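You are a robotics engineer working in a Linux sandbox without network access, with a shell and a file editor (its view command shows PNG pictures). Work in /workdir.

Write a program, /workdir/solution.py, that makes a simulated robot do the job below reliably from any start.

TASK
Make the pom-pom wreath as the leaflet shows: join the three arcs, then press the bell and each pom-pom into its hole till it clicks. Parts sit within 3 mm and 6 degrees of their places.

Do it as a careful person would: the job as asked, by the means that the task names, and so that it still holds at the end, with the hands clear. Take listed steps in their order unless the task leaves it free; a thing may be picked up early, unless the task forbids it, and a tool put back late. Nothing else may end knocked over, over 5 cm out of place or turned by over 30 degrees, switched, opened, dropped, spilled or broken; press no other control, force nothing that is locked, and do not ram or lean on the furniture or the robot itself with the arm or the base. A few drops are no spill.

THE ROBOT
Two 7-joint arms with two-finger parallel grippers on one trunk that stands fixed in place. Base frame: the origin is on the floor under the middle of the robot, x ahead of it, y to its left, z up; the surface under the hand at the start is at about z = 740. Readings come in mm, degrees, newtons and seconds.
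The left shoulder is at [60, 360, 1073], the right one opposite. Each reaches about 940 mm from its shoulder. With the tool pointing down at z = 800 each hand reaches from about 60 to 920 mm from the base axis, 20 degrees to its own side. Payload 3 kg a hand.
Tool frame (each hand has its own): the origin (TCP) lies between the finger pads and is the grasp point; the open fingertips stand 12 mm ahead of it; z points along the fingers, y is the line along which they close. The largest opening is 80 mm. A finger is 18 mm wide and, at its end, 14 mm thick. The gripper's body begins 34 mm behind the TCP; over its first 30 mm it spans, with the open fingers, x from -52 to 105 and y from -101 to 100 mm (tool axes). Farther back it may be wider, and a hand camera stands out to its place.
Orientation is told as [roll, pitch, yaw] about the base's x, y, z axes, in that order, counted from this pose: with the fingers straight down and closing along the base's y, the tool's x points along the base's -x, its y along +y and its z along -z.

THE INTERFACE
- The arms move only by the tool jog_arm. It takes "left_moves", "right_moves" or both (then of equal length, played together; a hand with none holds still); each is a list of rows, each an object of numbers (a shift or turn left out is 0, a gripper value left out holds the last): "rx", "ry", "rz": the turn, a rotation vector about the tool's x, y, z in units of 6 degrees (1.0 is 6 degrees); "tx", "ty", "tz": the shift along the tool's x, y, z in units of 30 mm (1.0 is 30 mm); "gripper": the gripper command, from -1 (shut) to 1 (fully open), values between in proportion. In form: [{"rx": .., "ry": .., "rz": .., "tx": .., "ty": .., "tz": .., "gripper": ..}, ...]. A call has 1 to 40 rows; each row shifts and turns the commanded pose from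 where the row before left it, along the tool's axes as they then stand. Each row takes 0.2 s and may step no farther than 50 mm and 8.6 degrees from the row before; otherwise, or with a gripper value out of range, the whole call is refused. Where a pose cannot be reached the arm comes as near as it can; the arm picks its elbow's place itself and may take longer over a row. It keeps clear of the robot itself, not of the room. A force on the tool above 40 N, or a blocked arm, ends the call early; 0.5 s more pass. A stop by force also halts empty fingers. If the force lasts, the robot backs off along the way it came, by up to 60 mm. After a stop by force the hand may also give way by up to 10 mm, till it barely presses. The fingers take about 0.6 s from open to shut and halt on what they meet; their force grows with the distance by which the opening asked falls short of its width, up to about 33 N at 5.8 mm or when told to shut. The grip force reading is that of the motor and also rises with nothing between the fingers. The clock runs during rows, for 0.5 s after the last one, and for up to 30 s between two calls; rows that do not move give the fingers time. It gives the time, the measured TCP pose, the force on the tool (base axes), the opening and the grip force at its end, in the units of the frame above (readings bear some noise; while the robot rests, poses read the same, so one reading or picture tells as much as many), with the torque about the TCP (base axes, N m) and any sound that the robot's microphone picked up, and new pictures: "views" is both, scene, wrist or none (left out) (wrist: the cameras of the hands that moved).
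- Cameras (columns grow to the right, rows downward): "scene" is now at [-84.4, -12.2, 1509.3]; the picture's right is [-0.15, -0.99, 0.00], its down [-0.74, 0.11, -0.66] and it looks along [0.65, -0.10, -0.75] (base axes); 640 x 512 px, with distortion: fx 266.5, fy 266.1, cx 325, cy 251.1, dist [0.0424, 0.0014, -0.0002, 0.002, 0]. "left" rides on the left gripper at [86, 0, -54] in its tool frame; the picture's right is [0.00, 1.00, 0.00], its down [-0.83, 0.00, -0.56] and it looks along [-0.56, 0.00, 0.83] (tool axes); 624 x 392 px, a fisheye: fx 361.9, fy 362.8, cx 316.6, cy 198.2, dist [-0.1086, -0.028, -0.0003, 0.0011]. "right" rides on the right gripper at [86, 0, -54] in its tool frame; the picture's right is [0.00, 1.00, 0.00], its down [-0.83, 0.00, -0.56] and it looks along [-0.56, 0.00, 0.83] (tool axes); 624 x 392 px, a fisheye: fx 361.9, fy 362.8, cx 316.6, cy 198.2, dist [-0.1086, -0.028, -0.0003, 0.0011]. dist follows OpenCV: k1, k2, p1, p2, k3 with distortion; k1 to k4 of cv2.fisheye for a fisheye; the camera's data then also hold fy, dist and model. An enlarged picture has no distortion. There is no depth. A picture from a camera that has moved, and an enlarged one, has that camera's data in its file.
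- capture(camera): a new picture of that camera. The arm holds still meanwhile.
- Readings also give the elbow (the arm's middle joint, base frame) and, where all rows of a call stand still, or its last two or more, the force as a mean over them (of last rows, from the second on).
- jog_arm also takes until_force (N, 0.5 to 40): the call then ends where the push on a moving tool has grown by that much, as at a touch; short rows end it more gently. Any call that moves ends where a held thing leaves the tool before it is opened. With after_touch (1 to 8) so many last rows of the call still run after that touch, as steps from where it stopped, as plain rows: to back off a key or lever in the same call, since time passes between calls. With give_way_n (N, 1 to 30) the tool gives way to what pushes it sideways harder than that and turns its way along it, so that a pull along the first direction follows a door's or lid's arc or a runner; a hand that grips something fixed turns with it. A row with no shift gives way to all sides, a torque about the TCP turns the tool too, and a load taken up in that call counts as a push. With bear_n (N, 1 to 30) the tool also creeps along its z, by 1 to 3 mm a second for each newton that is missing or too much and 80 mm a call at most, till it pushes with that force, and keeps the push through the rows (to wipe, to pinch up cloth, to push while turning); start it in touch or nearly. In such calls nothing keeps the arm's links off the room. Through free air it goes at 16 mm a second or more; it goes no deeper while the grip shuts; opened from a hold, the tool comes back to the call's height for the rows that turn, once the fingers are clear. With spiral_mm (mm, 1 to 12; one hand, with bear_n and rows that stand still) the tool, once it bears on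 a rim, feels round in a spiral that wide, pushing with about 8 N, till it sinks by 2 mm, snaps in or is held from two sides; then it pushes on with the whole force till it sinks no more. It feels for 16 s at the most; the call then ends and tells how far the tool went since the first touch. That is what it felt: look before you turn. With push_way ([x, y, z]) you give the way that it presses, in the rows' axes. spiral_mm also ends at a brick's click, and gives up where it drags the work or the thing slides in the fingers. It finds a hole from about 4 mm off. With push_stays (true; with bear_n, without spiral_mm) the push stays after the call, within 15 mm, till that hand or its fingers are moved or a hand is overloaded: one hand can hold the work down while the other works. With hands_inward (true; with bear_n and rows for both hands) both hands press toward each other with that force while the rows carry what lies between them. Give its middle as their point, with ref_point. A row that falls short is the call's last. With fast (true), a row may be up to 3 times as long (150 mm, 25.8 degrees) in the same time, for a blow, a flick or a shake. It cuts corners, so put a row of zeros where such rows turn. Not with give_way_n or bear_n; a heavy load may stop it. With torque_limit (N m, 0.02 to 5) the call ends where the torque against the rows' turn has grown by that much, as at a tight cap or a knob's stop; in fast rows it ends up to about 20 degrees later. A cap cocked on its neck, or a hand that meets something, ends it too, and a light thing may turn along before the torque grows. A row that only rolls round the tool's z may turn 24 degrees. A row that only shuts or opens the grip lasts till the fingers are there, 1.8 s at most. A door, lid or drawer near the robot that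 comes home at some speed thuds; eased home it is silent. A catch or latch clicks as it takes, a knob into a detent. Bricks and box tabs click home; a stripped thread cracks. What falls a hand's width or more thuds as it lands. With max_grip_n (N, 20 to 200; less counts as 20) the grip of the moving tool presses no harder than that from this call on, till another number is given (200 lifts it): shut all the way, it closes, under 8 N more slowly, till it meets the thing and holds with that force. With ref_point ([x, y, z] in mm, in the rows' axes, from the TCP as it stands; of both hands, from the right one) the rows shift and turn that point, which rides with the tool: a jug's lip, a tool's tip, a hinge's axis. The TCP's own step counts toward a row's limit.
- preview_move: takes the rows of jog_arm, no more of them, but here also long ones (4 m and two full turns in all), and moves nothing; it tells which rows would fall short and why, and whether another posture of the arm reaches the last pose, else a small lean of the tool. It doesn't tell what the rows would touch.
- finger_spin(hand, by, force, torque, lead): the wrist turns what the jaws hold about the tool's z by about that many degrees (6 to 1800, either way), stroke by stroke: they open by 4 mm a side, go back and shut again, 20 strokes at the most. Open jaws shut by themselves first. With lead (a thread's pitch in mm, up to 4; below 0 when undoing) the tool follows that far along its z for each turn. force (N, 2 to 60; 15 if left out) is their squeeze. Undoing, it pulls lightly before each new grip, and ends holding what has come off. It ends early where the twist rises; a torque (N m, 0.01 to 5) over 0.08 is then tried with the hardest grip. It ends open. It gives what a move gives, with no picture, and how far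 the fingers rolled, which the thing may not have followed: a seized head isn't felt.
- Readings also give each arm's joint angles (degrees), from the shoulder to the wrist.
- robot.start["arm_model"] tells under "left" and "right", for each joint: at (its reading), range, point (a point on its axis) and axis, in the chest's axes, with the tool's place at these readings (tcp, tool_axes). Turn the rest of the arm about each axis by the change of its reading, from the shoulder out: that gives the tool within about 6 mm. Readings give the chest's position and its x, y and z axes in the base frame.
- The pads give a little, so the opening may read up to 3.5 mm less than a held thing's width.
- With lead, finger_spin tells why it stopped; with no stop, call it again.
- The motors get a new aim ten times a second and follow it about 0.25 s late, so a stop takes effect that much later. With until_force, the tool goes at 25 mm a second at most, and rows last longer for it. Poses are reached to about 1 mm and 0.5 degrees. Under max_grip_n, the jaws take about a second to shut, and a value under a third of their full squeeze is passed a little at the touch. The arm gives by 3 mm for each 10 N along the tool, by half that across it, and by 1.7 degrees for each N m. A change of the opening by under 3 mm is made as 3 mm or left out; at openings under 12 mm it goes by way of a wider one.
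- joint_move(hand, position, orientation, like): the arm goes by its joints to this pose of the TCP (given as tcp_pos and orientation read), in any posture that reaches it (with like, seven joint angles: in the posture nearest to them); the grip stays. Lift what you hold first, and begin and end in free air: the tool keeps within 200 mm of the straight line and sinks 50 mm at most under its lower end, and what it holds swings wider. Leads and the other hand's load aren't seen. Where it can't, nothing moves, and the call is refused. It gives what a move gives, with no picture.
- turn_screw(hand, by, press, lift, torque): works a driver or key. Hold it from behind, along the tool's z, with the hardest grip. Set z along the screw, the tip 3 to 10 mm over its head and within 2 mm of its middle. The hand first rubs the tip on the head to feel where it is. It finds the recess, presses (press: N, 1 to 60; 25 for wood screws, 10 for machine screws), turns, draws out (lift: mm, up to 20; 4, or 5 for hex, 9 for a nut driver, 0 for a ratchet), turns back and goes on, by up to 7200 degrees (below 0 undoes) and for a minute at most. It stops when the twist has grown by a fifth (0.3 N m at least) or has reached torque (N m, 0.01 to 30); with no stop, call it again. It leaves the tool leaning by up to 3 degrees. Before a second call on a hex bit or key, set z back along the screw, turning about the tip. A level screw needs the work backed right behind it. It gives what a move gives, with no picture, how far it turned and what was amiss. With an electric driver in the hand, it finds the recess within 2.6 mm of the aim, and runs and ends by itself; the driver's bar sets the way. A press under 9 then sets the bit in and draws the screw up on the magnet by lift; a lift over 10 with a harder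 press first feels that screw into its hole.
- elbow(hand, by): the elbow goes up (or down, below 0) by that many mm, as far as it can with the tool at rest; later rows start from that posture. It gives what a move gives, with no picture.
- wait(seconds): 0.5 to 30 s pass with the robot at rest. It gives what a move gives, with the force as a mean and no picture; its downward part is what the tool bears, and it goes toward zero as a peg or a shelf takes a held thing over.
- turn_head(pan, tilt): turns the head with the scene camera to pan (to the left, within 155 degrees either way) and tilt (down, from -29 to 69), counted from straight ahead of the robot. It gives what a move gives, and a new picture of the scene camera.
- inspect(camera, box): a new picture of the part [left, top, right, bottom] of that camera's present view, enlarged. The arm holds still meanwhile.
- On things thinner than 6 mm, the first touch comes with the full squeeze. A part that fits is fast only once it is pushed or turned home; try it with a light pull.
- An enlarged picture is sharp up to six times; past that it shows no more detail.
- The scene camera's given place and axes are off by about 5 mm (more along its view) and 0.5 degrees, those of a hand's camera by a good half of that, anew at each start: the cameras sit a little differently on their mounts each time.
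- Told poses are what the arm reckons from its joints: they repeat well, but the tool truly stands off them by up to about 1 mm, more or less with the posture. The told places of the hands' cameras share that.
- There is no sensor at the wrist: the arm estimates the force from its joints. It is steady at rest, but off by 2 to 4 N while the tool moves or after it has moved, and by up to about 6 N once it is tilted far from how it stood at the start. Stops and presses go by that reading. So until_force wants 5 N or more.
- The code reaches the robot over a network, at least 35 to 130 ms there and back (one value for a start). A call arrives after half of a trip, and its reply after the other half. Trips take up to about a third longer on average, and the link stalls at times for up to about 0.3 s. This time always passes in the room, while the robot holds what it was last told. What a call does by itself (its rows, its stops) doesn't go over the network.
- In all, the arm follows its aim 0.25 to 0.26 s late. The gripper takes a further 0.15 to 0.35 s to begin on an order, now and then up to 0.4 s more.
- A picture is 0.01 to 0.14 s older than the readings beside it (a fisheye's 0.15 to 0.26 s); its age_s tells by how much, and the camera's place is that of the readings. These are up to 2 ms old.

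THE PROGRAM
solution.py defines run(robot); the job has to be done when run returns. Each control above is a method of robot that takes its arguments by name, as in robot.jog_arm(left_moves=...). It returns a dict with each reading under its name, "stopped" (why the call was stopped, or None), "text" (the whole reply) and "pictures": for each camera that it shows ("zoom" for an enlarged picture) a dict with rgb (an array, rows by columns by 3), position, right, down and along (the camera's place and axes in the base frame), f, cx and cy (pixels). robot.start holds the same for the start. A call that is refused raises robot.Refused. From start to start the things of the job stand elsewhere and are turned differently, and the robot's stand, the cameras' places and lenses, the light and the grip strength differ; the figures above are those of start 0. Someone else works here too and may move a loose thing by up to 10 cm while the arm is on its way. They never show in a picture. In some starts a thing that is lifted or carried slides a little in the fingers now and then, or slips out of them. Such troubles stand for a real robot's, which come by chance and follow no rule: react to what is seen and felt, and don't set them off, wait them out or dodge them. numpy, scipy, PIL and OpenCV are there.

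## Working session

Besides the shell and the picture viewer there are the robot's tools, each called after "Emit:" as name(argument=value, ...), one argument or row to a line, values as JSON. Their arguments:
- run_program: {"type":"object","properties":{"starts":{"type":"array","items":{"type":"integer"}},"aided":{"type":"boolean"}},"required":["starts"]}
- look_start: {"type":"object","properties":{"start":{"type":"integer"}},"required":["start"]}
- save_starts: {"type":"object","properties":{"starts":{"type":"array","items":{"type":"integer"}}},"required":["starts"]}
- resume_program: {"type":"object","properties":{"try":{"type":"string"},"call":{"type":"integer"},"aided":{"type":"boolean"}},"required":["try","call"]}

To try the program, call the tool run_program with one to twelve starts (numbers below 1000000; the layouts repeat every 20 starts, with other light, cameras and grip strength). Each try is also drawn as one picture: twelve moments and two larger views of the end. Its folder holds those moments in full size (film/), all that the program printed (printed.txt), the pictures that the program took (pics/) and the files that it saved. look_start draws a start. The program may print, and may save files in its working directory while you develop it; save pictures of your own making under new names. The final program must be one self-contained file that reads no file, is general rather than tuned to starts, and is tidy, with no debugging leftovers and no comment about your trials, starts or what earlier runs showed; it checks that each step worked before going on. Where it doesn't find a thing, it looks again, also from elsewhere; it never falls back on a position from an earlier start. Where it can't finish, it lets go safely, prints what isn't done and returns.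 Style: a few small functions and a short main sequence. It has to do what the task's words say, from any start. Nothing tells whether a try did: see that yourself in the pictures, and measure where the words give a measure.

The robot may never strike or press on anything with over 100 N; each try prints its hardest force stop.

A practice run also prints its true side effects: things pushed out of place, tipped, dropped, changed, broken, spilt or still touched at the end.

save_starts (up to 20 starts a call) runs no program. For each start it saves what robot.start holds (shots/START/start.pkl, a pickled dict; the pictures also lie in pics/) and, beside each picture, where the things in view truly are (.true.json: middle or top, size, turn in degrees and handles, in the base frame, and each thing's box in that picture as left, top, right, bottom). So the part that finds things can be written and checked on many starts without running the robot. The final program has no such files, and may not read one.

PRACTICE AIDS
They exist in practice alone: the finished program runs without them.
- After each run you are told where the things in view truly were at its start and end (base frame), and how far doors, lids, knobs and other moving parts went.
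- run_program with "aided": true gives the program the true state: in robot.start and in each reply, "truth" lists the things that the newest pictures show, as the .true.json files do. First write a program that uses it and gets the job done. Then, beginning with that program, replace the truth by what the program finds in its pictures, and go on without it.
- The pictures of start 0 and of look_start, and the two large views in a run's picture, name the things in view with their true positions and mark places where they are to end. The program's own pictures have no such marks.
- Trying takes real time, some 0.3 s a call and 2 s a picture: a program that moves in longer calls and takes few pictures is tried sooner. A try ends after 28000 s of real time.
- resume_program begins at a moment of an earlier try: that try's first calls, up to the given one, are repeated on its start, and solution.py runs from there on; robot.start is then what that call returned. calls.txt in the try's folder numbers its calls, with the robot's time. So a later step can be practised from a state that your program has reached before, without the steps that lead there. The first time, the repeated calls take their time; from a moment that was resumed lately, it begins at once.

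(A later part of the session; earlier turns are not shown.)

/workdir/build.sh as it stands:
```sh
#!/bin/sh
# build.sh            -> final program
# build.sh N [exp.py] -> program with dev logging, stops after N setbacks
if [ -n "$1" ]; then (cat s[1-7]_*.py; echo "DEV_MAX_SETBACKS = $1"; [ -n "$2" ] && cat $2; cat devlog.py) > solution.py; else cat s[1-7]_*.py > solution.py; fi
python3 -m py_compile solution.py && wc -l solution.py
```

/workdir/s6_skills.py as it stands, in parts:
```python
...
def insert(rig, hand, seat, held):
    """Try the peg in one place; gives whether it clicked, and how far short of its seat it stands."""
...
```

```bash
cd /workdir && ./build.sh && awk 'length>120{print FILENAME": "FNR": "length}' solution.py; python3 -m pyflakes solution.py 2>&1 | head; python3 - <<'E'
import ast,re
src=open('/workdir/solution.py').read(); t=ast.parse(src)
names=[n.name for n in ast.walk(t) if isinstance(n,(ast.FunctionDef,ast.ClassDef))]
for n in t.body:
    if isinstance(n,ast.Assign):
        names+=[x.id for tg in n.targets for x in ast.walk(tg) if isinstance(x,ast.Name)]
    if isinstance(n,(ast.Import,ast.ImportFrom)): names+=[a.asname or a.name for a in n.names]
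print('unused:',[n for n in names if len(re.findall(r'\b'+n+r'\b',src))<2 and not n.startswith('__')])
print('dev leftovers:',re.findall(r'open\(|pickle|truth|DEV|G\[',src))
E
cp solution.py final_052.py; mkdir -p bak052 && cp s[1-7]_*.py bak052/; cat t46.py | head -30
```

```text
1748 solution.py
python3.13: No module named pyflakes
unused: []
dev leftovers: []
import numpy as np
from scipy.optimize import least_squares
# order: hanger, arc, arc (x,y,turn); then w b w g w r w g w r w g (x,y)
D={
104:"345 -2 60 413 -111 180 474 -7 -60 329 -18 351 21 435 -127 475 -104 476 21 390 -126 498 -64 328 -64 390 43 498 -19 351 -104 436 44",
105:"348 -61 60 476 -66 -60 415 -170 179 394 -15 354 -38 479 -38 477 -164 331 -77 392 -186 353 -163 331 -123 501 -124 501 -78 438 -186 440 -16",
106:"482 -3 -61 354 -4 58 411 -110 178 477 20 498 -20 498 -65 438 44 393 45 353 24 349 -101 327 -60 432 -126 388 -125 328 -15 474 -104",
107:"345 56 61 473 53 -59 414 -52 -180 390 102 351 79 499 -5 435 102 352 -46 498 41 437 -68 329 -6 329 39 392 -68 475 80 476 -44",
108:"413 5 178 476 116 -62 356 120 58 395 169 390 -1 499 58 330 63 436 -2 355 148 479 144 476 20 331 109 500 104 351 23 440 167",
109:"479 -65 -120 412 45 0 351 -59 119 348 -87 473 -88 496 -48 496 -3 474 37 434 60 390 61 388 -110 433 -110 326 -47 327 -2 350 38",
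110:"405 19 59 471 -91 179 533 12 -61 408 -82 411 42 452 65 496 63 536 38 557 -1 388 3 387 -42 556 -46 447 -106 493 -107 533 -85",
111:"540 1 -60 412 -3 60 471 -107 179 387 -15 557 -16 494 -123 533 -101 409 -99 448 -123 534 24 495 47 557 -62 410 25 449 47 386 -60",
112:"542 0 -61 414 -3 59 473 -109 179 536 23 559 -17 389 -15 498 46 495 -125 449 -124 410 -100 535 -102 559 -62 412 24 450 44 388 -60",
113:"405 -78 122 533 -69 -118 469 33 2 445 48 388 -62 558 -56 407 24 386 -16 536 -96 497 -120 556 -10 532 28 492 50 412 -100 452 -122",
114:"541 17 -61 412 15 59 471 -90 179 493 -105 558 0 451 65 497 64 557 -45 411 43 408 -81 533 -84 387 3 448 -105 536 40 386 -42",
115:"412 -163 -180 472 -49 -60 352 -49 60 497 -108 389 -169 434 -169 474 -146 349 -146 497 -61 475 -22 326 -106 327 -61 350 -22 389 1 434 1"}
h=lambda a:np.array([np.cos(np.radians(a)),np.sin(np.radians(a))])
for s,t in D.items():
    v=np.array(t.split(),float); A=v[:9].reshape(3,3); B=v[9:].reshape(12,2)
    a=A[0,2]+90; c=A[0,:2]-79.25*h(a)
    arcs=[(np.linalg.norm(x[:2]-c-69.75*h(a+120*round((x[2]-A[0,2])/120))),abs((x[2]-A[0,2]+60)%120-60)) for x in A[1:]]
    H=np.array([c+88*h(a-15+30*k) for k in range(12)]); d=np.linalg.norm(B[:,None]-H,axis=2); pat=['?']*12
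    for kind,k in zip('wbwgwrwgwrwg',d.argmin(1)): pat[k]=kind
    print(s,''.join(pat),'balls max off %.1f'%d.min(1).max(),'arcs max off %.1f mm %.0f deg'%tuple(np.max(arcs,0)))
    if s==112: print(d.min(1).round(1), d.argmin(1))
```

Emit:
run_program(
  starts=[128,129,130,131,132,133,134,135,136,137,138,139],
)

```text
start 128: the program ran to its end; ended at 1158 s after 582 calls; force stops 0; side effects: none; picture: runs/052_start128/film.png
truly, at the start (base frame, mm): hanger arc middle [677.0, 132.0, 746.0], turned -74.0 degrees; wreath arc middle [404.0, 168.0, 746.0], turned -145.0 degrees; wreath arc middle [574.0, -37.0, 746.0], turned 5.0 degrees; big white pom-pom middle [613.0, 277.0, 760.0], turned -179.0 degrees; wreath bell middle [473.0, -255.0, 758.0], turned -162.0 degrees; big white pom-pom middle [464.0, 406.0, 760.0], turned -126.0 degrees; big green pom-pom middle [658.0, -265.0, 760.0], turned 165.0 degrees; big white pom-pom middle [458.0, -38.0, 760.0], turned 179.0 degrees; big red pom-pom middle [756.0, 443.0, 760.0], turned -94.0 degrees; big white pom-pom middle [526.0, 210.0, 763.0], turned -26.0 degrees; big green pom-pom middle [711.0, 80.0, 772.0], turned -123.0 degrees; big white pom-pom middle [725.0, -271.0, 760.0], turned 34.0 degrees; big red pom-pom middle [612.0, -76.0, 757.0], turned 124.0 degrees; big white pom-pom middle [539.0, -34.0, 772.0], turned 83.0 degrees; big green pom-pom middle [534.0, 514.0, 760.0], turned 139.0 degrees; turned post middle [583.0, -377.0, 825.0], turned -90.0 degrees
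truly, at the end (base frame, mm): hanger arc middle [413.0, 3.0, 746.0], turned -180.0 degrees; wreath arc middle [473.0, 117.0, 746.0], turned -60.0 degrees; wreath arc middle [352.0, 117.0, 746.0], turned 60.0 degrees; big white pom-pom middle [389.0, 167.0, 768.0], turned 1.0 degrees; wreath bell middle [390.0, -3.0, 766.0], turned -89.0 degrees; big white pom-pom middle [498.0, 60.0, 768.0], turned 76.0 degrees; big green pom-pom middle [327.0, 59.0, 768.0], turned -61.0 degrees; big white pom-pom middle [327.0, 105.0, 768.0], turned 63.0 degrees; big red pom-pom middle [350.0, 144.0, 768.0], turned 149.0 degrees; big white pom-pom middle [475.0, 144.0, 768.0], turned 150.0 degrees; big green pom-pom middle [475.0, 20.0, 768.0], turned 59.0 degrees; big white pom-pom middle [350.0, 20.0, 768.0], turned -41.0 degrees; big red pom-pom middle [498.0, 105.0, 768.0], turned 156.0 degrees; big white pom-pom middle [435.0, -4.0, 768.0], turned -158.0 degrees; big green pom-pom middle [435.0, 167.0, 768.0], turned 166.0 degrees; turned post middle [583.0, -377.0, 825.0], turned -90.0 degrees
Setback: it is not clear which arc has the loop.
Setback: the fingers shut to 0 mm, not to 6.
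Setback: the peg does not show.
The wreath is made.

start 129: the program ran to its end; ended at 983 s after 521 calls; force stops 0; side effects: none; picture: runs/052_start129/film.png
truly, at the start (base frame, mm): hanger arc middle [631.0, -33.0, 746.0], turned -2.0 degrees; wreath arc middle [490.0, 115.0, 746.0], turned 7.0 degrees; wreath arc middle [548.0, -180.0, 746.0], turned -176.0 degrees; big white pom-pom middle [488.0, 171.0, 759.0], turned -152.0 degrees; wreath bell middle [653.0, -224.0, 754.0], turned -64.0 degrees; big white pom-pom middle [421.0, 159.0, 760.0], turned 176.0 degrees; big green pom-pom middle [550.0, -237.0, 757.0], turned 111.0 degrees; big white pom-pom middle [480.0, -432.0, 760.0], turned 21.0 degrees; big red pom-pom middle [579.0, -61.0, 772.0], turned 54.0 degrees; big white pom-pom middle [614.0, 166.0, 762.0], turned -75.0 degrees; big green pom-pom middle [697.0, 76.0, 758.0], turned 19.0 degrees; big white pom-pom middle [596.0, -451.0, 760.0], turned -93.0 degrees; big red pom-pom middle [439.0, -353.0, 760.0], turned 42.0 degrees; big white pom-pom middle [727.0, -313.0, 760.0], turned 99.0 degrees; big green pom-pom middle [688.0, 108.0, 760.0], turned -37.0 degrees; pom-pom block middle [563.0, -323.0, 751.0], turned -88.0 degrees
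truly, at the end (base frame, mm): hanger arc middle [481.0, -59.0, 746.0], turned -118.0 degrees; wreath arc middle [409.0, 47.0, 746.0], turned 2.0 degrees; wreath arc middle [353.0, -59.0, 746.0], turned 122.0 degrees; big white pom-pom middle [386.0, 62.0, 768.0], turned 1.0 degrees; wreath bell middle [476.0, -82.0, 765.0], turned 62.0 degrees; big white pom-pom middle [497.0, -42.0, 769.0], turned 92.0 degrees; big green pom-pom middle [496.0, 3.0, 768.0], turned -58.0 degrees; big white pom-pom middle [326.0, -3.0, 768.0], turned -97.0 degrees; big red pom-pom middle [432.0, 63.0, 768.0], turned -13.0 degrees; big white pom-pom middle [352.0, -87.0, 768.0], turned 118.0 degrees; big green pom-pom middle [391.0, -108.0, 768.0], turned 7.0 degrees; big white pom-pom middle [472.0, 42.0, 768.0], turned 148.0 degrees; big red pom-pom middle [328.0, -48.0, 768.0], turned -87.0 degrees; big white pom-pom middle [438.0, -107.0, 768.0], turned -169.0 degrees; big green pom-pom middle [347.0, 38.0, 768.0], turned 60.0 degrees; turned post middle [583.0, -527.0, 825.0], turned -90.0 degrees
The wreath is made.

start 130: the program ran to its end; ended at 869 s after 459 calls; force stops 0; side effects: none; picture: runs/052_start130/film.png
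truly, at the start (base frame, mm): hanger arc middle [786.0, -3.0, 746.0], turned -82.0 degrees; wreath arc middle [608.0, 87.0, 746.0], turned -7.0 degrees; wreath arc middle [684.0, -177.0, 746.0], turned -178.0 degrees; big white pom-pom middle [821.0, 51.0, 760.0], turned 160.0 degrees; wreath bell middle [649.0, -402.0, 758.0], turned -166.0 degrees; big white pom-pom middle [647.0, 355.0, 760.0], turned -152.0 degrees; big green pom-pom middle [848.0, -300.0, 760.0], turned 105.0 degrees; big white pom-pom middle [747.0, -405.0, 760.0], turned -177.0 degrees; big red pom-pom middle [853.0, 165.0, 760.0], turned 90.0 degrees; big white pom-pom middle [493.0, 165.0, 760.0], turned 42.0 degrees; big green pom-pom middle [632.0, 113.0, 772.0], turned 113.0 degrees; big white pom-pom middle [693.0, -209.0, 772.0], turned 156.0 degrees; big red pom-pom middle [824.0, -242.0, 760.0], turned -171.0 degrees; big white pom-pom middle [542.0, -235.0, 760.0], turned 95.0 degrees; big green pom-pom middle [683.0, -141.0, 757.0], turned 61.0 degrees; pom-pom block middle [695.0, 260.0, 751.0], turned -90.0 degrees
truly, at the end (base frame, mm): hanger arc middle [541.0, -81.0, 746.0], turned -120.0 degrees; wreath arc middle [473.0, 27.0, 746.0], turned 0.0 degrees; wreath arc middle [413.0, -77.0, 746.0], turned 120.0 degrees; big white pom-pom middle [388.0, -20.0, 768.0], turned -151.0 degrees; wreath bell middle [535.0, -105.0, 766.0], turned -76.0 degrees; big white pom-pom middle [497.0, -127.0, 768.0], turned -1.0 degrees; big green pom-pom middle [451.0, -127.0, 768.0], turned -30.0 degrees; big white pom-pom middle [412.0, -105.0, 768.0], turned -46.0 degrees; big red pom-pom middle [388.0, -65.0, 768.0], turned 89.0 degrees; big white pom-pom middle [558.0, -65.0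, 768.0], turned 74.0 degrees; big green pom-pom middle [558.0, -19.0, 768.0], turned 119.0 degrees; big white pom-pom middle [451.0, 42.0, 768.0], turned -158.0 degrees; big red pom-pom middle [496.0, 42.0, 768.0], turned -16.0 degrees; big white pom-pom middle [536.0, 20.0, 768.0], turned -46.0 degrees; big green pom-pom middle [411.0, 20.0, 768.0], turned -40.0 degrees; little fir figure middle [625.0, -527.0, 788.0], turned -90.0 degrees
Setback: the white pom-pom is not where it was seen.
The wreath is made.

start 131: the program ran to its end; ended at 917 s after 496 calls; force stops 0; side effects: none; picture: runs/052_start131/film.png
truly, at the start (base frame, mm): hanger arc middle [681.0, -71.0, 746.0], turned 177.0 degrees; wreath arc middle [701.0, 71.0, 746.0], turned 2.0 degrees; wreath arc middle [691.0, -227.0, 746.0], turned 179.0 degrees; big white pom-pom middle [751.0, 342.0, 760.0], turned 87.0 degrees; wreath bell middle [818.0, -381.0, 758.0], turned -135.0 degrees; big white pom-pom middle [851.0, 216.0, 760.0], turned -9.0 degrees; big green pom-pom middle [816.0, -247.0, 765.0], turned -13.0 degrees; big white pom-pom middle [564.0, -382.0, 760.0], turned -17.0 degrees; big red pom-pom middle [765.0, 136.0, 760.0], turned 38.0 degrees; big white pom-pom middle [615.0, 101.0, 759.0], turned -102.0 degrees; big green pom-pom middle [563.0, 113.0, 757.0], turned -161.0 degrees; big white pom-pom middle [680.0, -471.0, 760.0], turned -120.0 degrees; big red pom-pom middle [604.0, -492.0, 760.0], turned -155.0 degrees; big white pom-pom middle [620.0, -283.0, 759.0], turned -135.0 degrees; big green pom-pom middle [722.0, 7.0, 757.0], turned -144.0 degrees; pom-pom block middle [695.0, -370.0, 751.0], turned -90.0 degrees
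truly, at the end (base frame, mm): hanger arc middle [540.0, 0.0, 746.0], turned -59.0 degrees; wreath arc middle [412.0, -6.0, 746.0], turned 61.0 degrees; wreath arc middle [473.0, -110.0, 746.0], turned -179.0 degrees; big white pom-pom middle [387.0, -18.0, 768.0], turned 50.0 degrees; wreath bell middle [557.0, -16.0, 766.0], turned -58.0 degrees; big white pom-pom middle [497.0, -125.0, 768.0], turned 35.0 degrees; big green pom-pom middle [388.0, -64.0, 768.0], turned -16.0 degrees; big white pom-pom middle [411.0, -103.0, 768.0], turned -55.0 degrees; big red pom-pom middle [451.0, -126.0, 768.0], turned 149.0 degrees; big white pom-pom middle [533.0, 23.0, 768.0], turned -87.0 degrees; big green pom-pom middle [494.0, 45.0, 769.0], turned -27.0 degrees; big white pom-pom middle [558.0, -62.0, 768.0], turned -108.0 degrees; big red pom-pom middle [410.0, 21.0, 768.0], turned -121.0 degrees; big white pom-pom middle [449.0, 44.0, 768.0], turned -91.0 degrees; big green pom-pom middle [536.0, -102.0, 768.0], turned 91.0 degrees; mitten arm middle [485.0, 570.0, 784.0], turned -90.0 degrees
The wreath is made.

start 132: the program ran to its end; ended at 997 s after 517 calls; force stops 0; side effects: none; picture: runs/052_start132/film.png
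truly, at the start (base frame, mm): hanger arc middle [776.0, 40.0, 746.0], turned -75.0 degrees; wreath arc middle [604.0, 122.0, 746.0], turned -7.0 degrees; wreath arc middle [684.0, -126.0, 746.0], turned -178.0 degrees; big white pom-pom middle [669.0, 126.0, 772.0], turned -104.0 degrees; wreath bell middle [844.0, -241.0, 758.0], turned 78.0 degrees; big white pom-pom middle [586.0, 160.0, 772.0], turned 32.0 degrees; big green pom-pom middle [676.0, -386.0, 760.0], turned -56.0 degrees; big white pom-pom middle [785.0, -176.0, 760.0], turned 140.0 degrees; big red pom-pom middle [825.0, 291.0, 760.0], turned 53.0 degrees; big white pom-pom middle [678.0, 5.0, 760.0], turned 126.0 degrees; big green pom-pom middle [834.0, 396.0, 760.0], turned -74.0 degrees; big white pom-pom middle [830.0, -357.0, 760.0], turned -30.0 degrees; big red pom-pom middle [692.0, -191.0, 759.0], turned -88.0 degrees; big white pom-pom middle [542.0, -220.0, 760.0], turned -86.0 degrees; big green pom-pom middle [807.0, 178.0, 760.0], turned 75.0 degrees; pom-pom block middle [695.0, -270.0, 751.0], turned -90.0 degrees
truly, at the end (base frame, mm): hanger arc middle [544.0, 1.0, 746.0], turned -61.0 degrees; wreath arc middle [416.0, -1.0, 746.0], turned 59.0 degrees; wreath arc middle [474.0, -106.0, 746.0], turned 179.0 degrees; big white pom-pom middle [497.0, -122.0, 768.0], turned -1.0 degrees; wreath bell middle [561.0, -17.0, 766.0], turned -89.0 degrees; big white pom-pom middle [411.0, -98.0, 768.0], turned 150.0 degrees; big green pom-pom middle [500.0, 47.0, 768.0], turned -32.0 degrees; big white pom-pom middle [391.0, -13.0, 768.0], turned -93.0 degrees; big red pom-pom middle [450.0, -122.0, 768.0], turned 135.0 degrees; big white pom-pom middle [454.0, 49.0, 768.0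], turned 13.0 degrees; big green pom-pom middle [536.0, -101.0, 768.0], turned 30.0 degrees; big white pom-pom middle [560.0, -62.0, 768.0], turned -66.0 degrees; big red pom-pom middle [414.0, 26.0, 769.0], turned -90.0 degrees; big white pom-pom middle [539.0, 24.0, 768.0], turned -46.0 degrees; big green pom-pom middle [389.0, -58.0, 768.0], turned 103.0 degrees; little fir figure middle [625.0, -477.0, 788.0], turned -90.0 degrees
Setback: the arm was stopped: stopped in row 6 (right hand): the held thing left the tool; the commanded pose is now the measured one.
The wreath is made.

start 133: the program ran to its end; ended at 1010 s after 533 calls; force stops 0; side effects: none; picture: runs/052_start133/film.png
truly, at the start (base frame, mm): hanger arc middle [783.0, -5.0, 746.0], turned 92.0 degrees; wreath arc middle [538.0, -1.0, 746.0], turned 101.0 degrees; wreath arc middle [663.0, -228.0, 746.0], turned -167.0 degrees; big white pom-pom middle [843.0, 296.0, 760.0], turned 51.0 degrees; wreath bell middle [731.0, -478.0, 758.0], turned 33.0 degrees; big white pom-pom middle [742.0, -104.0, 760.0], turned -161.0 degrees; big green pom-pom middle [654.0, -258.0, 772.0], turned 148.0 degrees; big white pom-pom middle [796.0, -263.0, 757.0], turned -102.0 degrees; big red pom-pom middle [575.0, 48.0, 763.0], turned -48.0 degrees; big white pom-pom middle [654.0, 327.0, 760.0], turned -162.0 degrees; big green pom-pom middle [688.0, 41.0, 760.0], turned 41.0 degrees; big white pom-pom middle [810.0, -400.0, 760.0], turned 37.0 degrees; big red pom-pom middle [817.0, -336.0, 760.0], turned 1.0 degrees; big white pom-pom middle [536.0, -435.0, 760.0], turned 121.0 degrees; big green pom-pom middle [551.0, 118.0, 760.0], turned 90.0 degrees; pom-pom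 block middle [695.0, 210.0, 751.0], turned -90.0 degrees
truly, at the end (base frame, mm): hanger arc middle [405.0, -82.0, 746.0], turned 123.0 degrees; wreath arc middle [533.0, -71.0, 746.0], turned -117.0 degrees; wreath arc middle [468.0, 30.0, 746.0], turned 3.0 degrees; big white pom-pom middle [444.0, 45.0, 768.0], turned 35.0 degrees; wreath bell middle [387.0, -66.0, 765.0], turned 105.0 degrees; big white pom-pom middle [557.0, -59.0, 768.0], turned -109.0 degrees; big green pom-pom middle [555.0, -13.0, 768.0], turned -117.0 degrees; big white pom-pom middle [385.0, -21.0, 768.0], turned 131.0 degrees; big red pom-pom middle [536.0, -99.0, 768.0], turned -177.0 degrees; big white pom-pom middle [498.0, -123.0, 768.0], turned 19.0 degrees; big green pom-pom middle [406.0, 20.0, 768.0], turned -150.0 degrees; big white pom-pom middle [531.0, 26.0, 768.0], turned -33.0 degrees; big red pom-pom middle [490.0, 47.0, 768.0], turned -21.0 degrees; big white pom-pom middle [412.0, -104.0, 768.0], turned -45.0 degrees; big green pom-pom middle [452.0, -125.0, 768.0], turned -178.0 degrees; mitten arm middle [485.0, 570.0, 784.0], turned -90.0 degrees
Setback: the arm was stopped: stopped in row 6 (left hand): the held thing left the tool; the commanded pose is now the measured one.
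The wreath is made.

start 134: the program ran to its end; ended at 948 s after 502 calls; force stops 0; side effects: none; picture: runs/052_start134/film.png
truly, at the start (base frame, mm): hanger arc middle [776.0, -9.0, 746.0], turned -75.0 degrees; wreath arc middle [673.0, 125.0, 746.0], turned 0.0 degrees; wreath arc middle [684.0, -176.0, 746.0], turned -178.0 degrees; big white pom-pom middle [672.0, 44.0, 757.0], turned 42.0 degrees; wreath bell middle [597.0, -228.0, 755.0], turned -159.0 degrees; big white pom-pom middle [639.0, -2.0, 760.0], turned -87.0 degrees; big green pom-pom middle [535.0, -193.0, 760.0], turned -104.0 degrees; big white pom-pom middle [595.0, -423.0, 760.0], turned -47.0 degrees; big red pom-pom middle [511.0, 325.0, 760.0], turned -141.0 degrees; big white pom-pom middle [621.0, 108.0, 772.0], turned -148.0 degrees; big green pom-pom middle [776.0, 369.0, 760.0], turned 69.0 degrees; big white pom-pom middle [835.0, -362.0, 760.0], turned -142.0 degrees; big red pom-pom middle [861.0, -252.0, 757.0], turned -74.0 degrees; big white pom-pom middle [685.0, -230.0, 762.0], turned -86.0 degrees; big green pom-pom middle [776.0, 24.0, 772.0], turned -39.0 degrees; pom-pom block middle [695.0, -320.0, 751.0], turned -90.0 degrees
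truly, at the end (base frame, mm): hanger arc middle [539.0, 39.0, 746.0], turned -61.0 degrees; wreath arc middle [411.0, 37.0, 746.0], turned 59.0 degrees; wreath arc middle [469.0, -68.0, 746.0], turned 179.0 degrees; big white pom-pom middle [554.0, -23.0, 768.0], turned -50.0 degrees; wreath bell middle [555.0, 22.0, 766.0], turned -121.0 degrees; big white pom-pom middle [533.0, 63.0, 768.0], turned -47.0 degrees; big green pom-pom middle [494.0, 86.0, 768.0], turned -17.0 degrees; big white pom-pom middle [491.0, -84.0, 768.0], turned -151.0 degrees; big red pom-pom middle [409.0, 64.0, 768.0], turned 58.0 degrees; big white pom-pom middle [406.0, -60.0, 768.0], turned 121.0 degrees; big green pom-pom middle [385.0, -21.0, 768.0], turned 91.0 degrees; big white pom-pom middle [385.0, 25.0, 768.0], turned -107.0 degrees; big red pom-pom middle [446.0, -84.0, 768.0], turned -122.0 degrees; big white pom-pom middle [449.0, 87.0, 768.0], turned -150.0 degrees; big green pom-pom middle [531.0, -62.0, 768.0], turned 26.0 degrees; little fir figure middle [625.0, -527.0, 788.0], turned -90.0 degrees
The wreath is made.

start 135: the program ran to its end; ended at 932 s after 501 calls; force stops 0; side effects: none; picture: runs/052_start135/film.png
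truly, at the start (base frame, mm): hanger arc middle [688.0, -100.0, 746.0], turned -78.0 degrees; wreath arc middle [514.0, 10.0, 746.0], turned 22.0 degrees; wreath arc middle [593.0, -289.0, 746.0], turned -173.0 degrees; big white pom-pom middle [558.0, 48.0, 772.0], turned 155.0 degrees; wreath bell middle [652.0, -545.0, 758.0], turned -149.0 degrees; big white pom-pom middle [437.0, -107.0, 760.0], turned 92.0 degrees; big green pom-pom middle [432.0, -310.0, 760.0], turned 115.0 degrees; big white pom-pom middle [714.0, -533.0, 760.0], turned -7.0 degrees; big red pom-pom middle [580.0, -27.0, 757.0], turned -166.0 degrees; big white pom-pom middle [347.0, -16.0, 757.0], turned -8.0 degrees; big green pom-pom middle [772.0, -34.0, 763.0], turned -57.0 degrees; big white pom-pom middle [736.0, -363.0, 760.0], turned -71.0 degrees; big red pom-pom middle [644.0, -311.0, 772.0], turned 171.0 degrees; big white pom-pom middle [456.0, -499.0, 760.0], turned 93.0 degrees; big green pom-pom middle [730.0, 22.0, 760.0], turned -133.0 degrees; pom-pom block middle [595.0, 160.0, 751.0], turned -90.0 degrees
truly, at the end (base frame, mm): hanger arc middle [416.0, -157.0, 746.0], turned 180.0 degrees; wreath arc middle [477.0, -44.0, 746.0], turned -60.0 degrees; wreath arc middle [356.0, -43.0, 746.0], turned 60.0 degrees; big white pom-pom middle [501.0, -102.0, 768.0], turned 61.0 degrees; wreath bell middle [393.0, -163.0, 765.0], turned 0.0 degrees; big white pom-pom middle [438.0, -164.0, 768.0], turned -165.0 degrees; big green pom-pom middle [478.0, -141.0, 768.0], turned -135.0 degrees; big white pom-pom middle [354.0, -141.0, 768.0], turned -64.0 degrees; big red pom-pom middle [501.0, -55.0, 768.0], turned -115.0 degrees; big white pom-pom middle [479.0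, -16.0, 768.0], turned -51.0 degrees; big green pom-pom middle [331.0, -100.0, 768.0], turned 151.0 degrees; big white pom-pom middle [331.0, -55.0, 768.0], turned -116.0 degrees; big red pom-pom middle [354.0, -16.0, 768.0], turned -155.0 degrees; big white pom-pom middle [394.0, 7.0, 768.0], turned -166.0 degrees; big green pom-pom middle [440.0, 7.0, 768.0], turned -14.0 degrees; tall fir tree middle [490.0, 520.0, 798.0], turned -90.0 degrees
The wreath is made.

start 136: the program ran to its end; ended at 901 s after 482 calls; force stops 0; side effects: none; picture: runs/052_start136/film.png
truly, at the start (base frame, mm): hanger arc middle [734.0, -61.0, 746.0], turned -77.0 degrees; wreath arc middle [628.0, 68.0, 746.0], turned 0.0 degrees; wreath arc middle [634.0, -226.0, 746.0], turned -178.0 degrees; big white pom-pom middle [658.0, 33.0, 757.0], turned 143.0 degrees; wreath bell middle [740.0, -298.0, 754.0], turned 85.0 degrees; big white pom-pom middle [625.0, -95.0, 757.0], turned 14.0 degrees; big green pom-pom middle [512.0, -414.0, 760.0], turned 25.0 degrees; big white pom-pom middle [506.0, -234.0, 760.0], turned -55.0 degrees; big red pom-pom middle [669.0, 303.0, 763.0], turned 25.0 degrees; big white pom-pom middle [712.0, 332.0, 760.0], turned 179.0 degrees; big green pom-pom middle [529.0, -61.0, 760.0], turned 76.0 degrees; big white pom-pom middle [591.0, -285.0, 760.0], turned -98.0 degrees; big red pom-pom middle [585.0, -499.0, 760.0], turned 39.0 degrees; big white pom-pom middle [697.0, -463.0, 760.0], turned 5.0 degrees; big green pom-pom middle [594.0, 20.0, 760.0], turned 77.0 degrees; pom-pom block middle [714.0, 187.0, 751.0], turned -91.0 degrees
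truly, at the end (base frame, mm): hanger arc middle [432.0, 159.0, 746.0], turned 1.0 degrees; wreath arc middle [373.0, 45.0, 746.0], turned 120.0 degrees; wreath arc middle [493.0, 46.0, 746.0], turned -120.0 degrees; big white pom-pom middle [370.0, 18.0, 768.0], turned 111.0 degrees; wreath bell middle [455.0, 166.0, 766.0], turned 176.0 degrees; big white pom-pom middle [518.0, 58.0, 768.0], turned -31.0 degrees; big green pom-pom middle [517.0, 104.0, 768.0], turned -77.0 degrees; big white pom-pom middle [347.0, 103.0, 768.0], turned -105.0 degrees; big red pom-pom middle [347.0, 57.0, 768.0], turned 115.0 degrees; big white pom-pom middle [455.0, -4.0, 768.0], turned 35.0 degrees; big green pom-pom middle [370.0, 143.0, 768.0], turned -124.0 degrees; big white pom-pom middle [409.0, 165.0, 768.0], turned -148.0 degrees; big red pom-pom middle [495.0, 18.0, 768.0], turned -148.0 degrees; big white pom-pom middle [495.0, 143.0, 768.0], turned -30.0 degrees; big green pom-pom middle [410.0, -5.0, 768.0], turned 165.0 degrees; mitten arm middle [435.0, 570.0, 784.0], turned -90.0 degrees
Setback: the fingers shut to 0 mm, not to 6.
The wreath is made.

start 137: the program ran to its end; ended at 873 s after 462 calls; force stops 0; side effects: none; picture: runs/052_start137/film.png
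truly, at the start (base frame, mm): hanger arc middle [737.0, -3.0, 746.0], turned -76.0 degrees; wreath arc middle [461.0, -63.0, 746.0], turned -79.0 degrees; wreath arc middle [634.0, -176.0, 746.0], turned -178.0 degrees; big white pom-pom middle [714.0, 385.0, 760.0], turned -89.0 degrees; wreath bell middle [777.0, -366.0, 760.0], turned 30.0 degrees; big white pom-pom middle [618.0, 356.0, 760.0], turned -68.0 degrees; big green pom-pom middle [793.0, -211.0, 760.0], turned -53.0 degrees; big white pom-pom middle [483.0, -366.0, 760.0], turned 114.0 degrees; big red pom-pom middle [658.0, 32.0, 757.0], turned -117.0 degrees; big white pom-pom middle [656.0, 139.0, 760.0], turned 53.0 degrees; big green pom-pom middle [605.0, 9.0, 760.0], turned -21.0 degrees; big white pom-pom middle [511.0, -256.0, 760.0], turned -154.0 degrees; big red pom-pom middle [768.0, -266.0, 760.0], turned 66.0 degrees; big white pom-pom middle [593.0, -437.0, 760.0], turned 141.0 degrees; big green pom-pom middle [727.0, 115.0, 760.0], turned -47.0 degrees; pom-pom block middle [658.0, -325.0, 751.0], turned -88.0 degrees
truly, at the end (base frame, mm): hanger arc middle [433.0, 120.0, 746.0], turned 0.0 degrees; wreath arc middle [373.0, 7.0, 746.0], turned 120.0 degrees; wreath arc middle [493.0, 7.0, 746.0], turned -120.0 degrees; big white pom-pom middle [518.0, 19.0, 768.0], turned 74.0 degrees; wreath bell middle [456.0, 127.0, 766.0], turned -63.0 degrees; big white pom-pom middle [495.0, 104.0, 768.0], turned 148.0 degrees; big green pom-pom middle [518.0, 65.0, 768.0], turned -31.0 degrees; big white pom-pom middle [410.0, 127.0, 768.0], turned -165.0 degrees; big red pom-pom middle [348.0, 19.0, 768.0], turned 129.0 degrees; big white pom-pom middle [456.0, -43.0, 769.0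], turned 16.0 degrees; big green pom-pom middle [371.0, 104.0, 768.0], turned -137.0 degrees; big white pom-pom middle [348.0, 65.0, 768.0], turned -106.0 degrees; big red pom-pom middle [495.0, -21.0, 768.0], turned -151.0 degrees; big white pom-pom middle [371.0, -20.0, 768.0], turned -45.0 degrees; big green pom-pom middle [410.0, -44.0, 768.0], turned 161.0 degrees; turned post middle [633.0, -527.0, 825.0], turned -90.0 degrees
The wreath is made.

start 138: the program ran to its end; ended at 1078 s after 529 calls; force stops 0; side effects: none; picture: runs/052_start138/film.png
truly, at the start (base frame, mm): hanger arc middle [688.0, 38.0, 746.0], turned -78.0 degrees; wreath arc middle [566.0, 166.0, 746.0], turned 2.0 degrees; wreath arc middle [584.0, -126.0, 746.0], turned -178.0 degrees; big white pom-pom middle [461.0, 228.0, 760.0], turned 33.0 degrees; wreath bell middle [472.0, -226.0, 758.0], turned 80.0 degrees; big white pom-pom middle [537.0, 169.0, 772.0], turned 93.0 degrees; big green pom-pom middle [445.0, -343.0, 760.0], turned 50.0 degrees; big white pom-pom middle [731.0, -298.0, 760.0], turned 91.0 degrees; big red pom-pom middle [555.0, 89.0, 760.0], turned -101.0 degrees; big white pom-pom middle [689.0, 355.0, 760.0], turned -73.0 degrees; big green pom-pom middle [597.0, 118.0, 757.0], turned 178.0 degrees; big white pom-pom middle [540.0, -153.0, 772.0], turned -144.0 degrees; big red pom-pom middle [639.0, -174.0, 760.0], turned 159.0 degrees; big white pom-pom middle [633.0, -358.0, 760.0], turned 104.0 degrees; big green pom-pom middle [653.0, 194.0, 760.0], turned -6.0 degrees; pom-pom block middle [595.0, -270.0, 751.0], turned -90.0 degrees
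truly, at the end (base frame, mm): hanger arc middle [481.0, 40.0, 746.0], turned -61.0 degrees; wreath arc middle [352.0, 37.0, 746.0], turned 59.0 degrees; wreath arc middle [411.0, -68.0, 746.0], turned 179.0 degrees; big white pom-pom middle [475.0, 63.0, 768.0], turned 135.0 degrees; wreath bell middle [497.0, 24.0, 766.0], turned -85.0 degrees; big white pom-pom middle [433.0, -84.0, 768.0], turned 22.0 degrees; big green pom-pom middle [473.0, -62.0, 768.0], turned -149.0 degrees; big white pom-pom middle [349.0, -60.0, 769.0], turned -45.0 degrees; big red pom-pom middle [351.0, 65.0, 768.0], turned 54.0 degrees; big white pom-pom middle [327.0, 26.0, 768.0], turned 74.0 degrees; big green pom-pom middle [326.0, -20.0, 769.0], turned -144.0 degrees; big white pom-pom middle [390.0, 87.0, 768.0], turned -150.0 degrees; big red pom-pom middle [388.0, -83.0, 768.0], turned 180.0 degrees; big white pom-pom middle [497.0, -22.0, 768.0], turned -93.0 degrees; big green pom-pom middle [436.0, 87.0, 768.0], turned 10.0 degrees; turned post middle [583.0, -477.0, 825.0], turned -90.0 degrees
Setback: the arm was stopped: stopped in row 4 (left hand): the held thing left the tool; the commanded pose is now the measured one.
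Setback: an arc lay on top of something.
Setback: the fingers shut to 0 mm, not to 40.
The wreath is made.

start 139: the program ran to its end; ended at 900 s after 472 calls; force stops 0; side effects: none; picture: runs/052_start139/film.png
truly, at the start (base frame, mm): hanger arc middle [710.0, -102.0, 746.0], turned -76.0 degrees; wreath arc middle [535.0, 13.0, 746.0], turned -72.0 degrees; wreath arc middle [634.0, -276.0, 746.0], turned -178.0 degrees; big white pom-pom middle [794.0, -16.0, 757.0], turned -79.0 degrees; wreath bell middle [617.0, -520.0, 758.0], turned 20.0 degrees; big white pom-pom middle [716.0, 51.0, 760.0], turned 139.0 degrees; big green pom-pom middle [511.0, -440.0, 760.0], turned 50.0 degrees; big white pom-pom middle [493.0, -374.0, 760.0], turned 106.0 degrees; big red pom-pom middle [519.0, 129.0, 760.0], turned 179.0 degrees; big white pom-pom middle [703.0, 127.0, 761.0], turned -134.0 degrees; big green pom-pom middle [493.0, -98.0, 760.0], turned -33.0 degrees; big white pom-pom middle [665.0, -341.0, 760.0], turned -65.0 degrees; big red pom-pom middle [795.0, -495.0, 760.0], turned 60.0 degrees; big white pom-pom middle [788.0, -424.0, 760.0], turned -156.0 degrees; big green pom-pom middle [836.0, 200.0, 759.0], turned -41.0 degrees; pom-pom block middle [722.0, 204.0, 751.0], turned -95.0 degrees
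truly, at the end (base frame, mm): hanger arc middle [365.0, 17.0, 746.0], turned 60.0 degrees; wreath arc middle [434.0, -90.0, 746.0], turned -179.0 degrees; wreath arc middle [493.0, 14.0, 746.0], turned -59.0 degrees; big white pom-pom middle [410.0, 63.0, 768.0], turned -66.0 degrees; wreath bell middle [370.0, 40.0, 765.0], turned 54.0 degrees; big white pom-pom middle [371.0, -84.0, 768.0], turned 135.0 degrees; big green pom-pom middle [496.0, -83.0, 768.0], turned -120.0 degrees; big white pom-pom middle [348.0, 0.0, 768.0], turned -106.0 degrees; big red pom-pom middle [411.0, -106.0, 768.0], turned 166.0 degrees; big white pom-pom middle [495.0, 42.0, 768.0], turned 151.0 degrees; big green pom-pom middle [348.0, -45.0, 768.0], turned 94.0 degrees; big white pom-pom middle [519.0, -44.0, 768.0], turned -30.0 degrees; big red pom-pom middle [518.0, 2.0, 768.0], turned -75.0 degrees; big white pom-pom middle [457.0, -106.0, 768.0], turned -164.0 degrees; big green pom-pom middle [455.0, 64.0, 768.0], turned -180.0 degrees; mitten arm middle [435.0, 520.0, 784.0], turned -90.0 degrees
Setback: the bell is not where it was seen.
The wreath is made.
```

```bash
cd /workdir && python3 - <<'E'
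src=open('t46.py').read()
head,tail=src[:src.index('D={')],src[src.index('h=lambda'):src.index('    if s==112')]
open('endcheck.py','w').write(head+'def check(D):\n'+''.join('    '+l+'\n' for l in tail.splitlines()))
E
python3 - <<'E'
import sys; sys.path.insert(0,'/workdir')
from endcheck import check
check({
128:"413 3 -180 473 117 -60 352 117 60 389 167 390 -3 498 60 327 59 327 105 350 144 475 144 475 20 350 20 498 105 435 -4 435 167",
129:"481 -59 -118 409 47 2 353 -59 122 386 62 476 -82 497 -42 496 3 326 -3 432 63 352 -87 391 -108 472 42 328 -48 438 -107 347 38",
130:"541 -81 -120 473 27 0 413 -77 120 388 -20 535 -105 497 -127 451 -127 412 -105 388 -65 558 -65 558 -19 451 42 496 42 536 20 411 20",
131:"540 0 -59 412 -6 61 473 -110 -179 387 -18 557 -16 497 -125 388 -64 411 -103 451 -126 533 23 494 45 558 -62 410 21 449 44 536 -102",
132:"544 1 -61 416 -1 59 474 -106 179 497 -122 561 -17 411 -98 500 47 391 -13 450 -122 454 49 536 -101 560 -62 414 26 539 24 389 -58",
133:"405 -82 123 533 -71 -117 468 30 3 444 45 387 -66 557 -59 555 -13 385 -21 536 -99 498 -123 406 20 531 26 490 47 412 -104 452 -125",
134:"539 39 -61 411 37 59 469 -68 179 554 -23 555 22 533 63 494 86 491 -84 409 64 406 -60 385 -21 385 25 446 -84 449 87 531 -62",
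135:"416 -157 180 477 -44 -60 356 -43 60 501 -102 393 -163 438 -164 478 -141 354 -141 501 -55 479 -16 331 -100 331 -55 354 -16 394 7 440 7",
136:"432 159 1 373 45 120 493 46 -120 370 18 455 166 518 58 517 104 347 103 347 57 455 -4 370 143 409 165 495 18 495 143 410 -5",
137:"433 120 0 373 7 120 493 7 -120 518 19 456 127 495 104 518 65 410 127 348 19 456 -43 371 104 348 65 495 -21 371 -20 410 -44",
138:"481 40 -61 352 37 59 411 -68 179 475 63 497 24 433 -84 473 -62 349 -60 351 65 327 26 326 -20 390 87 388 -83 497 -22 436 87",
139:"365 17 60 434 -90 -179 493 14 -59 410 63 370 40 371 -84 496 -83 348 0 411 -106 495 42 348 -45 519 -44 518 2 457 -106 455 64"})
E
```

```text
128 bwgwrwgwrwgw balls max off 1.5 arcs max off 0.6 mm 0 deg
129 bwgwrwgwrwgw balls max off 1.6 arcs max off 1.2 mm 0 deg
130 bwgwrwgwrwgw balls max off 2.3 arcs max off 1.5 mm 0 deg
131 bwgwrwgwrwgw balls max off 1.6 arcs max off 1.4 mm 0 deg
132 bwgwrwgwrwgw balls max off 1.3 arcs max off 1.3 mm 0 deg
133 bwgwrwgwrwgw balls max off 1.9 arcs max off 0.8 mm 0 deg
134 bwgwrwgwrwgw balls max off 1.3 arcs max off 1.3 mm 0 deg
135 bwgwrwgwrwgw balls max off 1.5 arcs max off 1.3 mm 0 deg
136 bwgwrwgwrwgw balls max off 2.8 arcs max off 1.4 mm 1 deg
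137 bwgwrwgwrwgw balls max off 1.5 arcs max off 1.2 mm 0 deg
138 bwgwrwgwrwgw balls max off 1.1 arcs max off 0.6 mm 0 deg
139 bwgwrwgwrwgw balls max off 2.5 arcs max off 2.4 mm 1 deg
```

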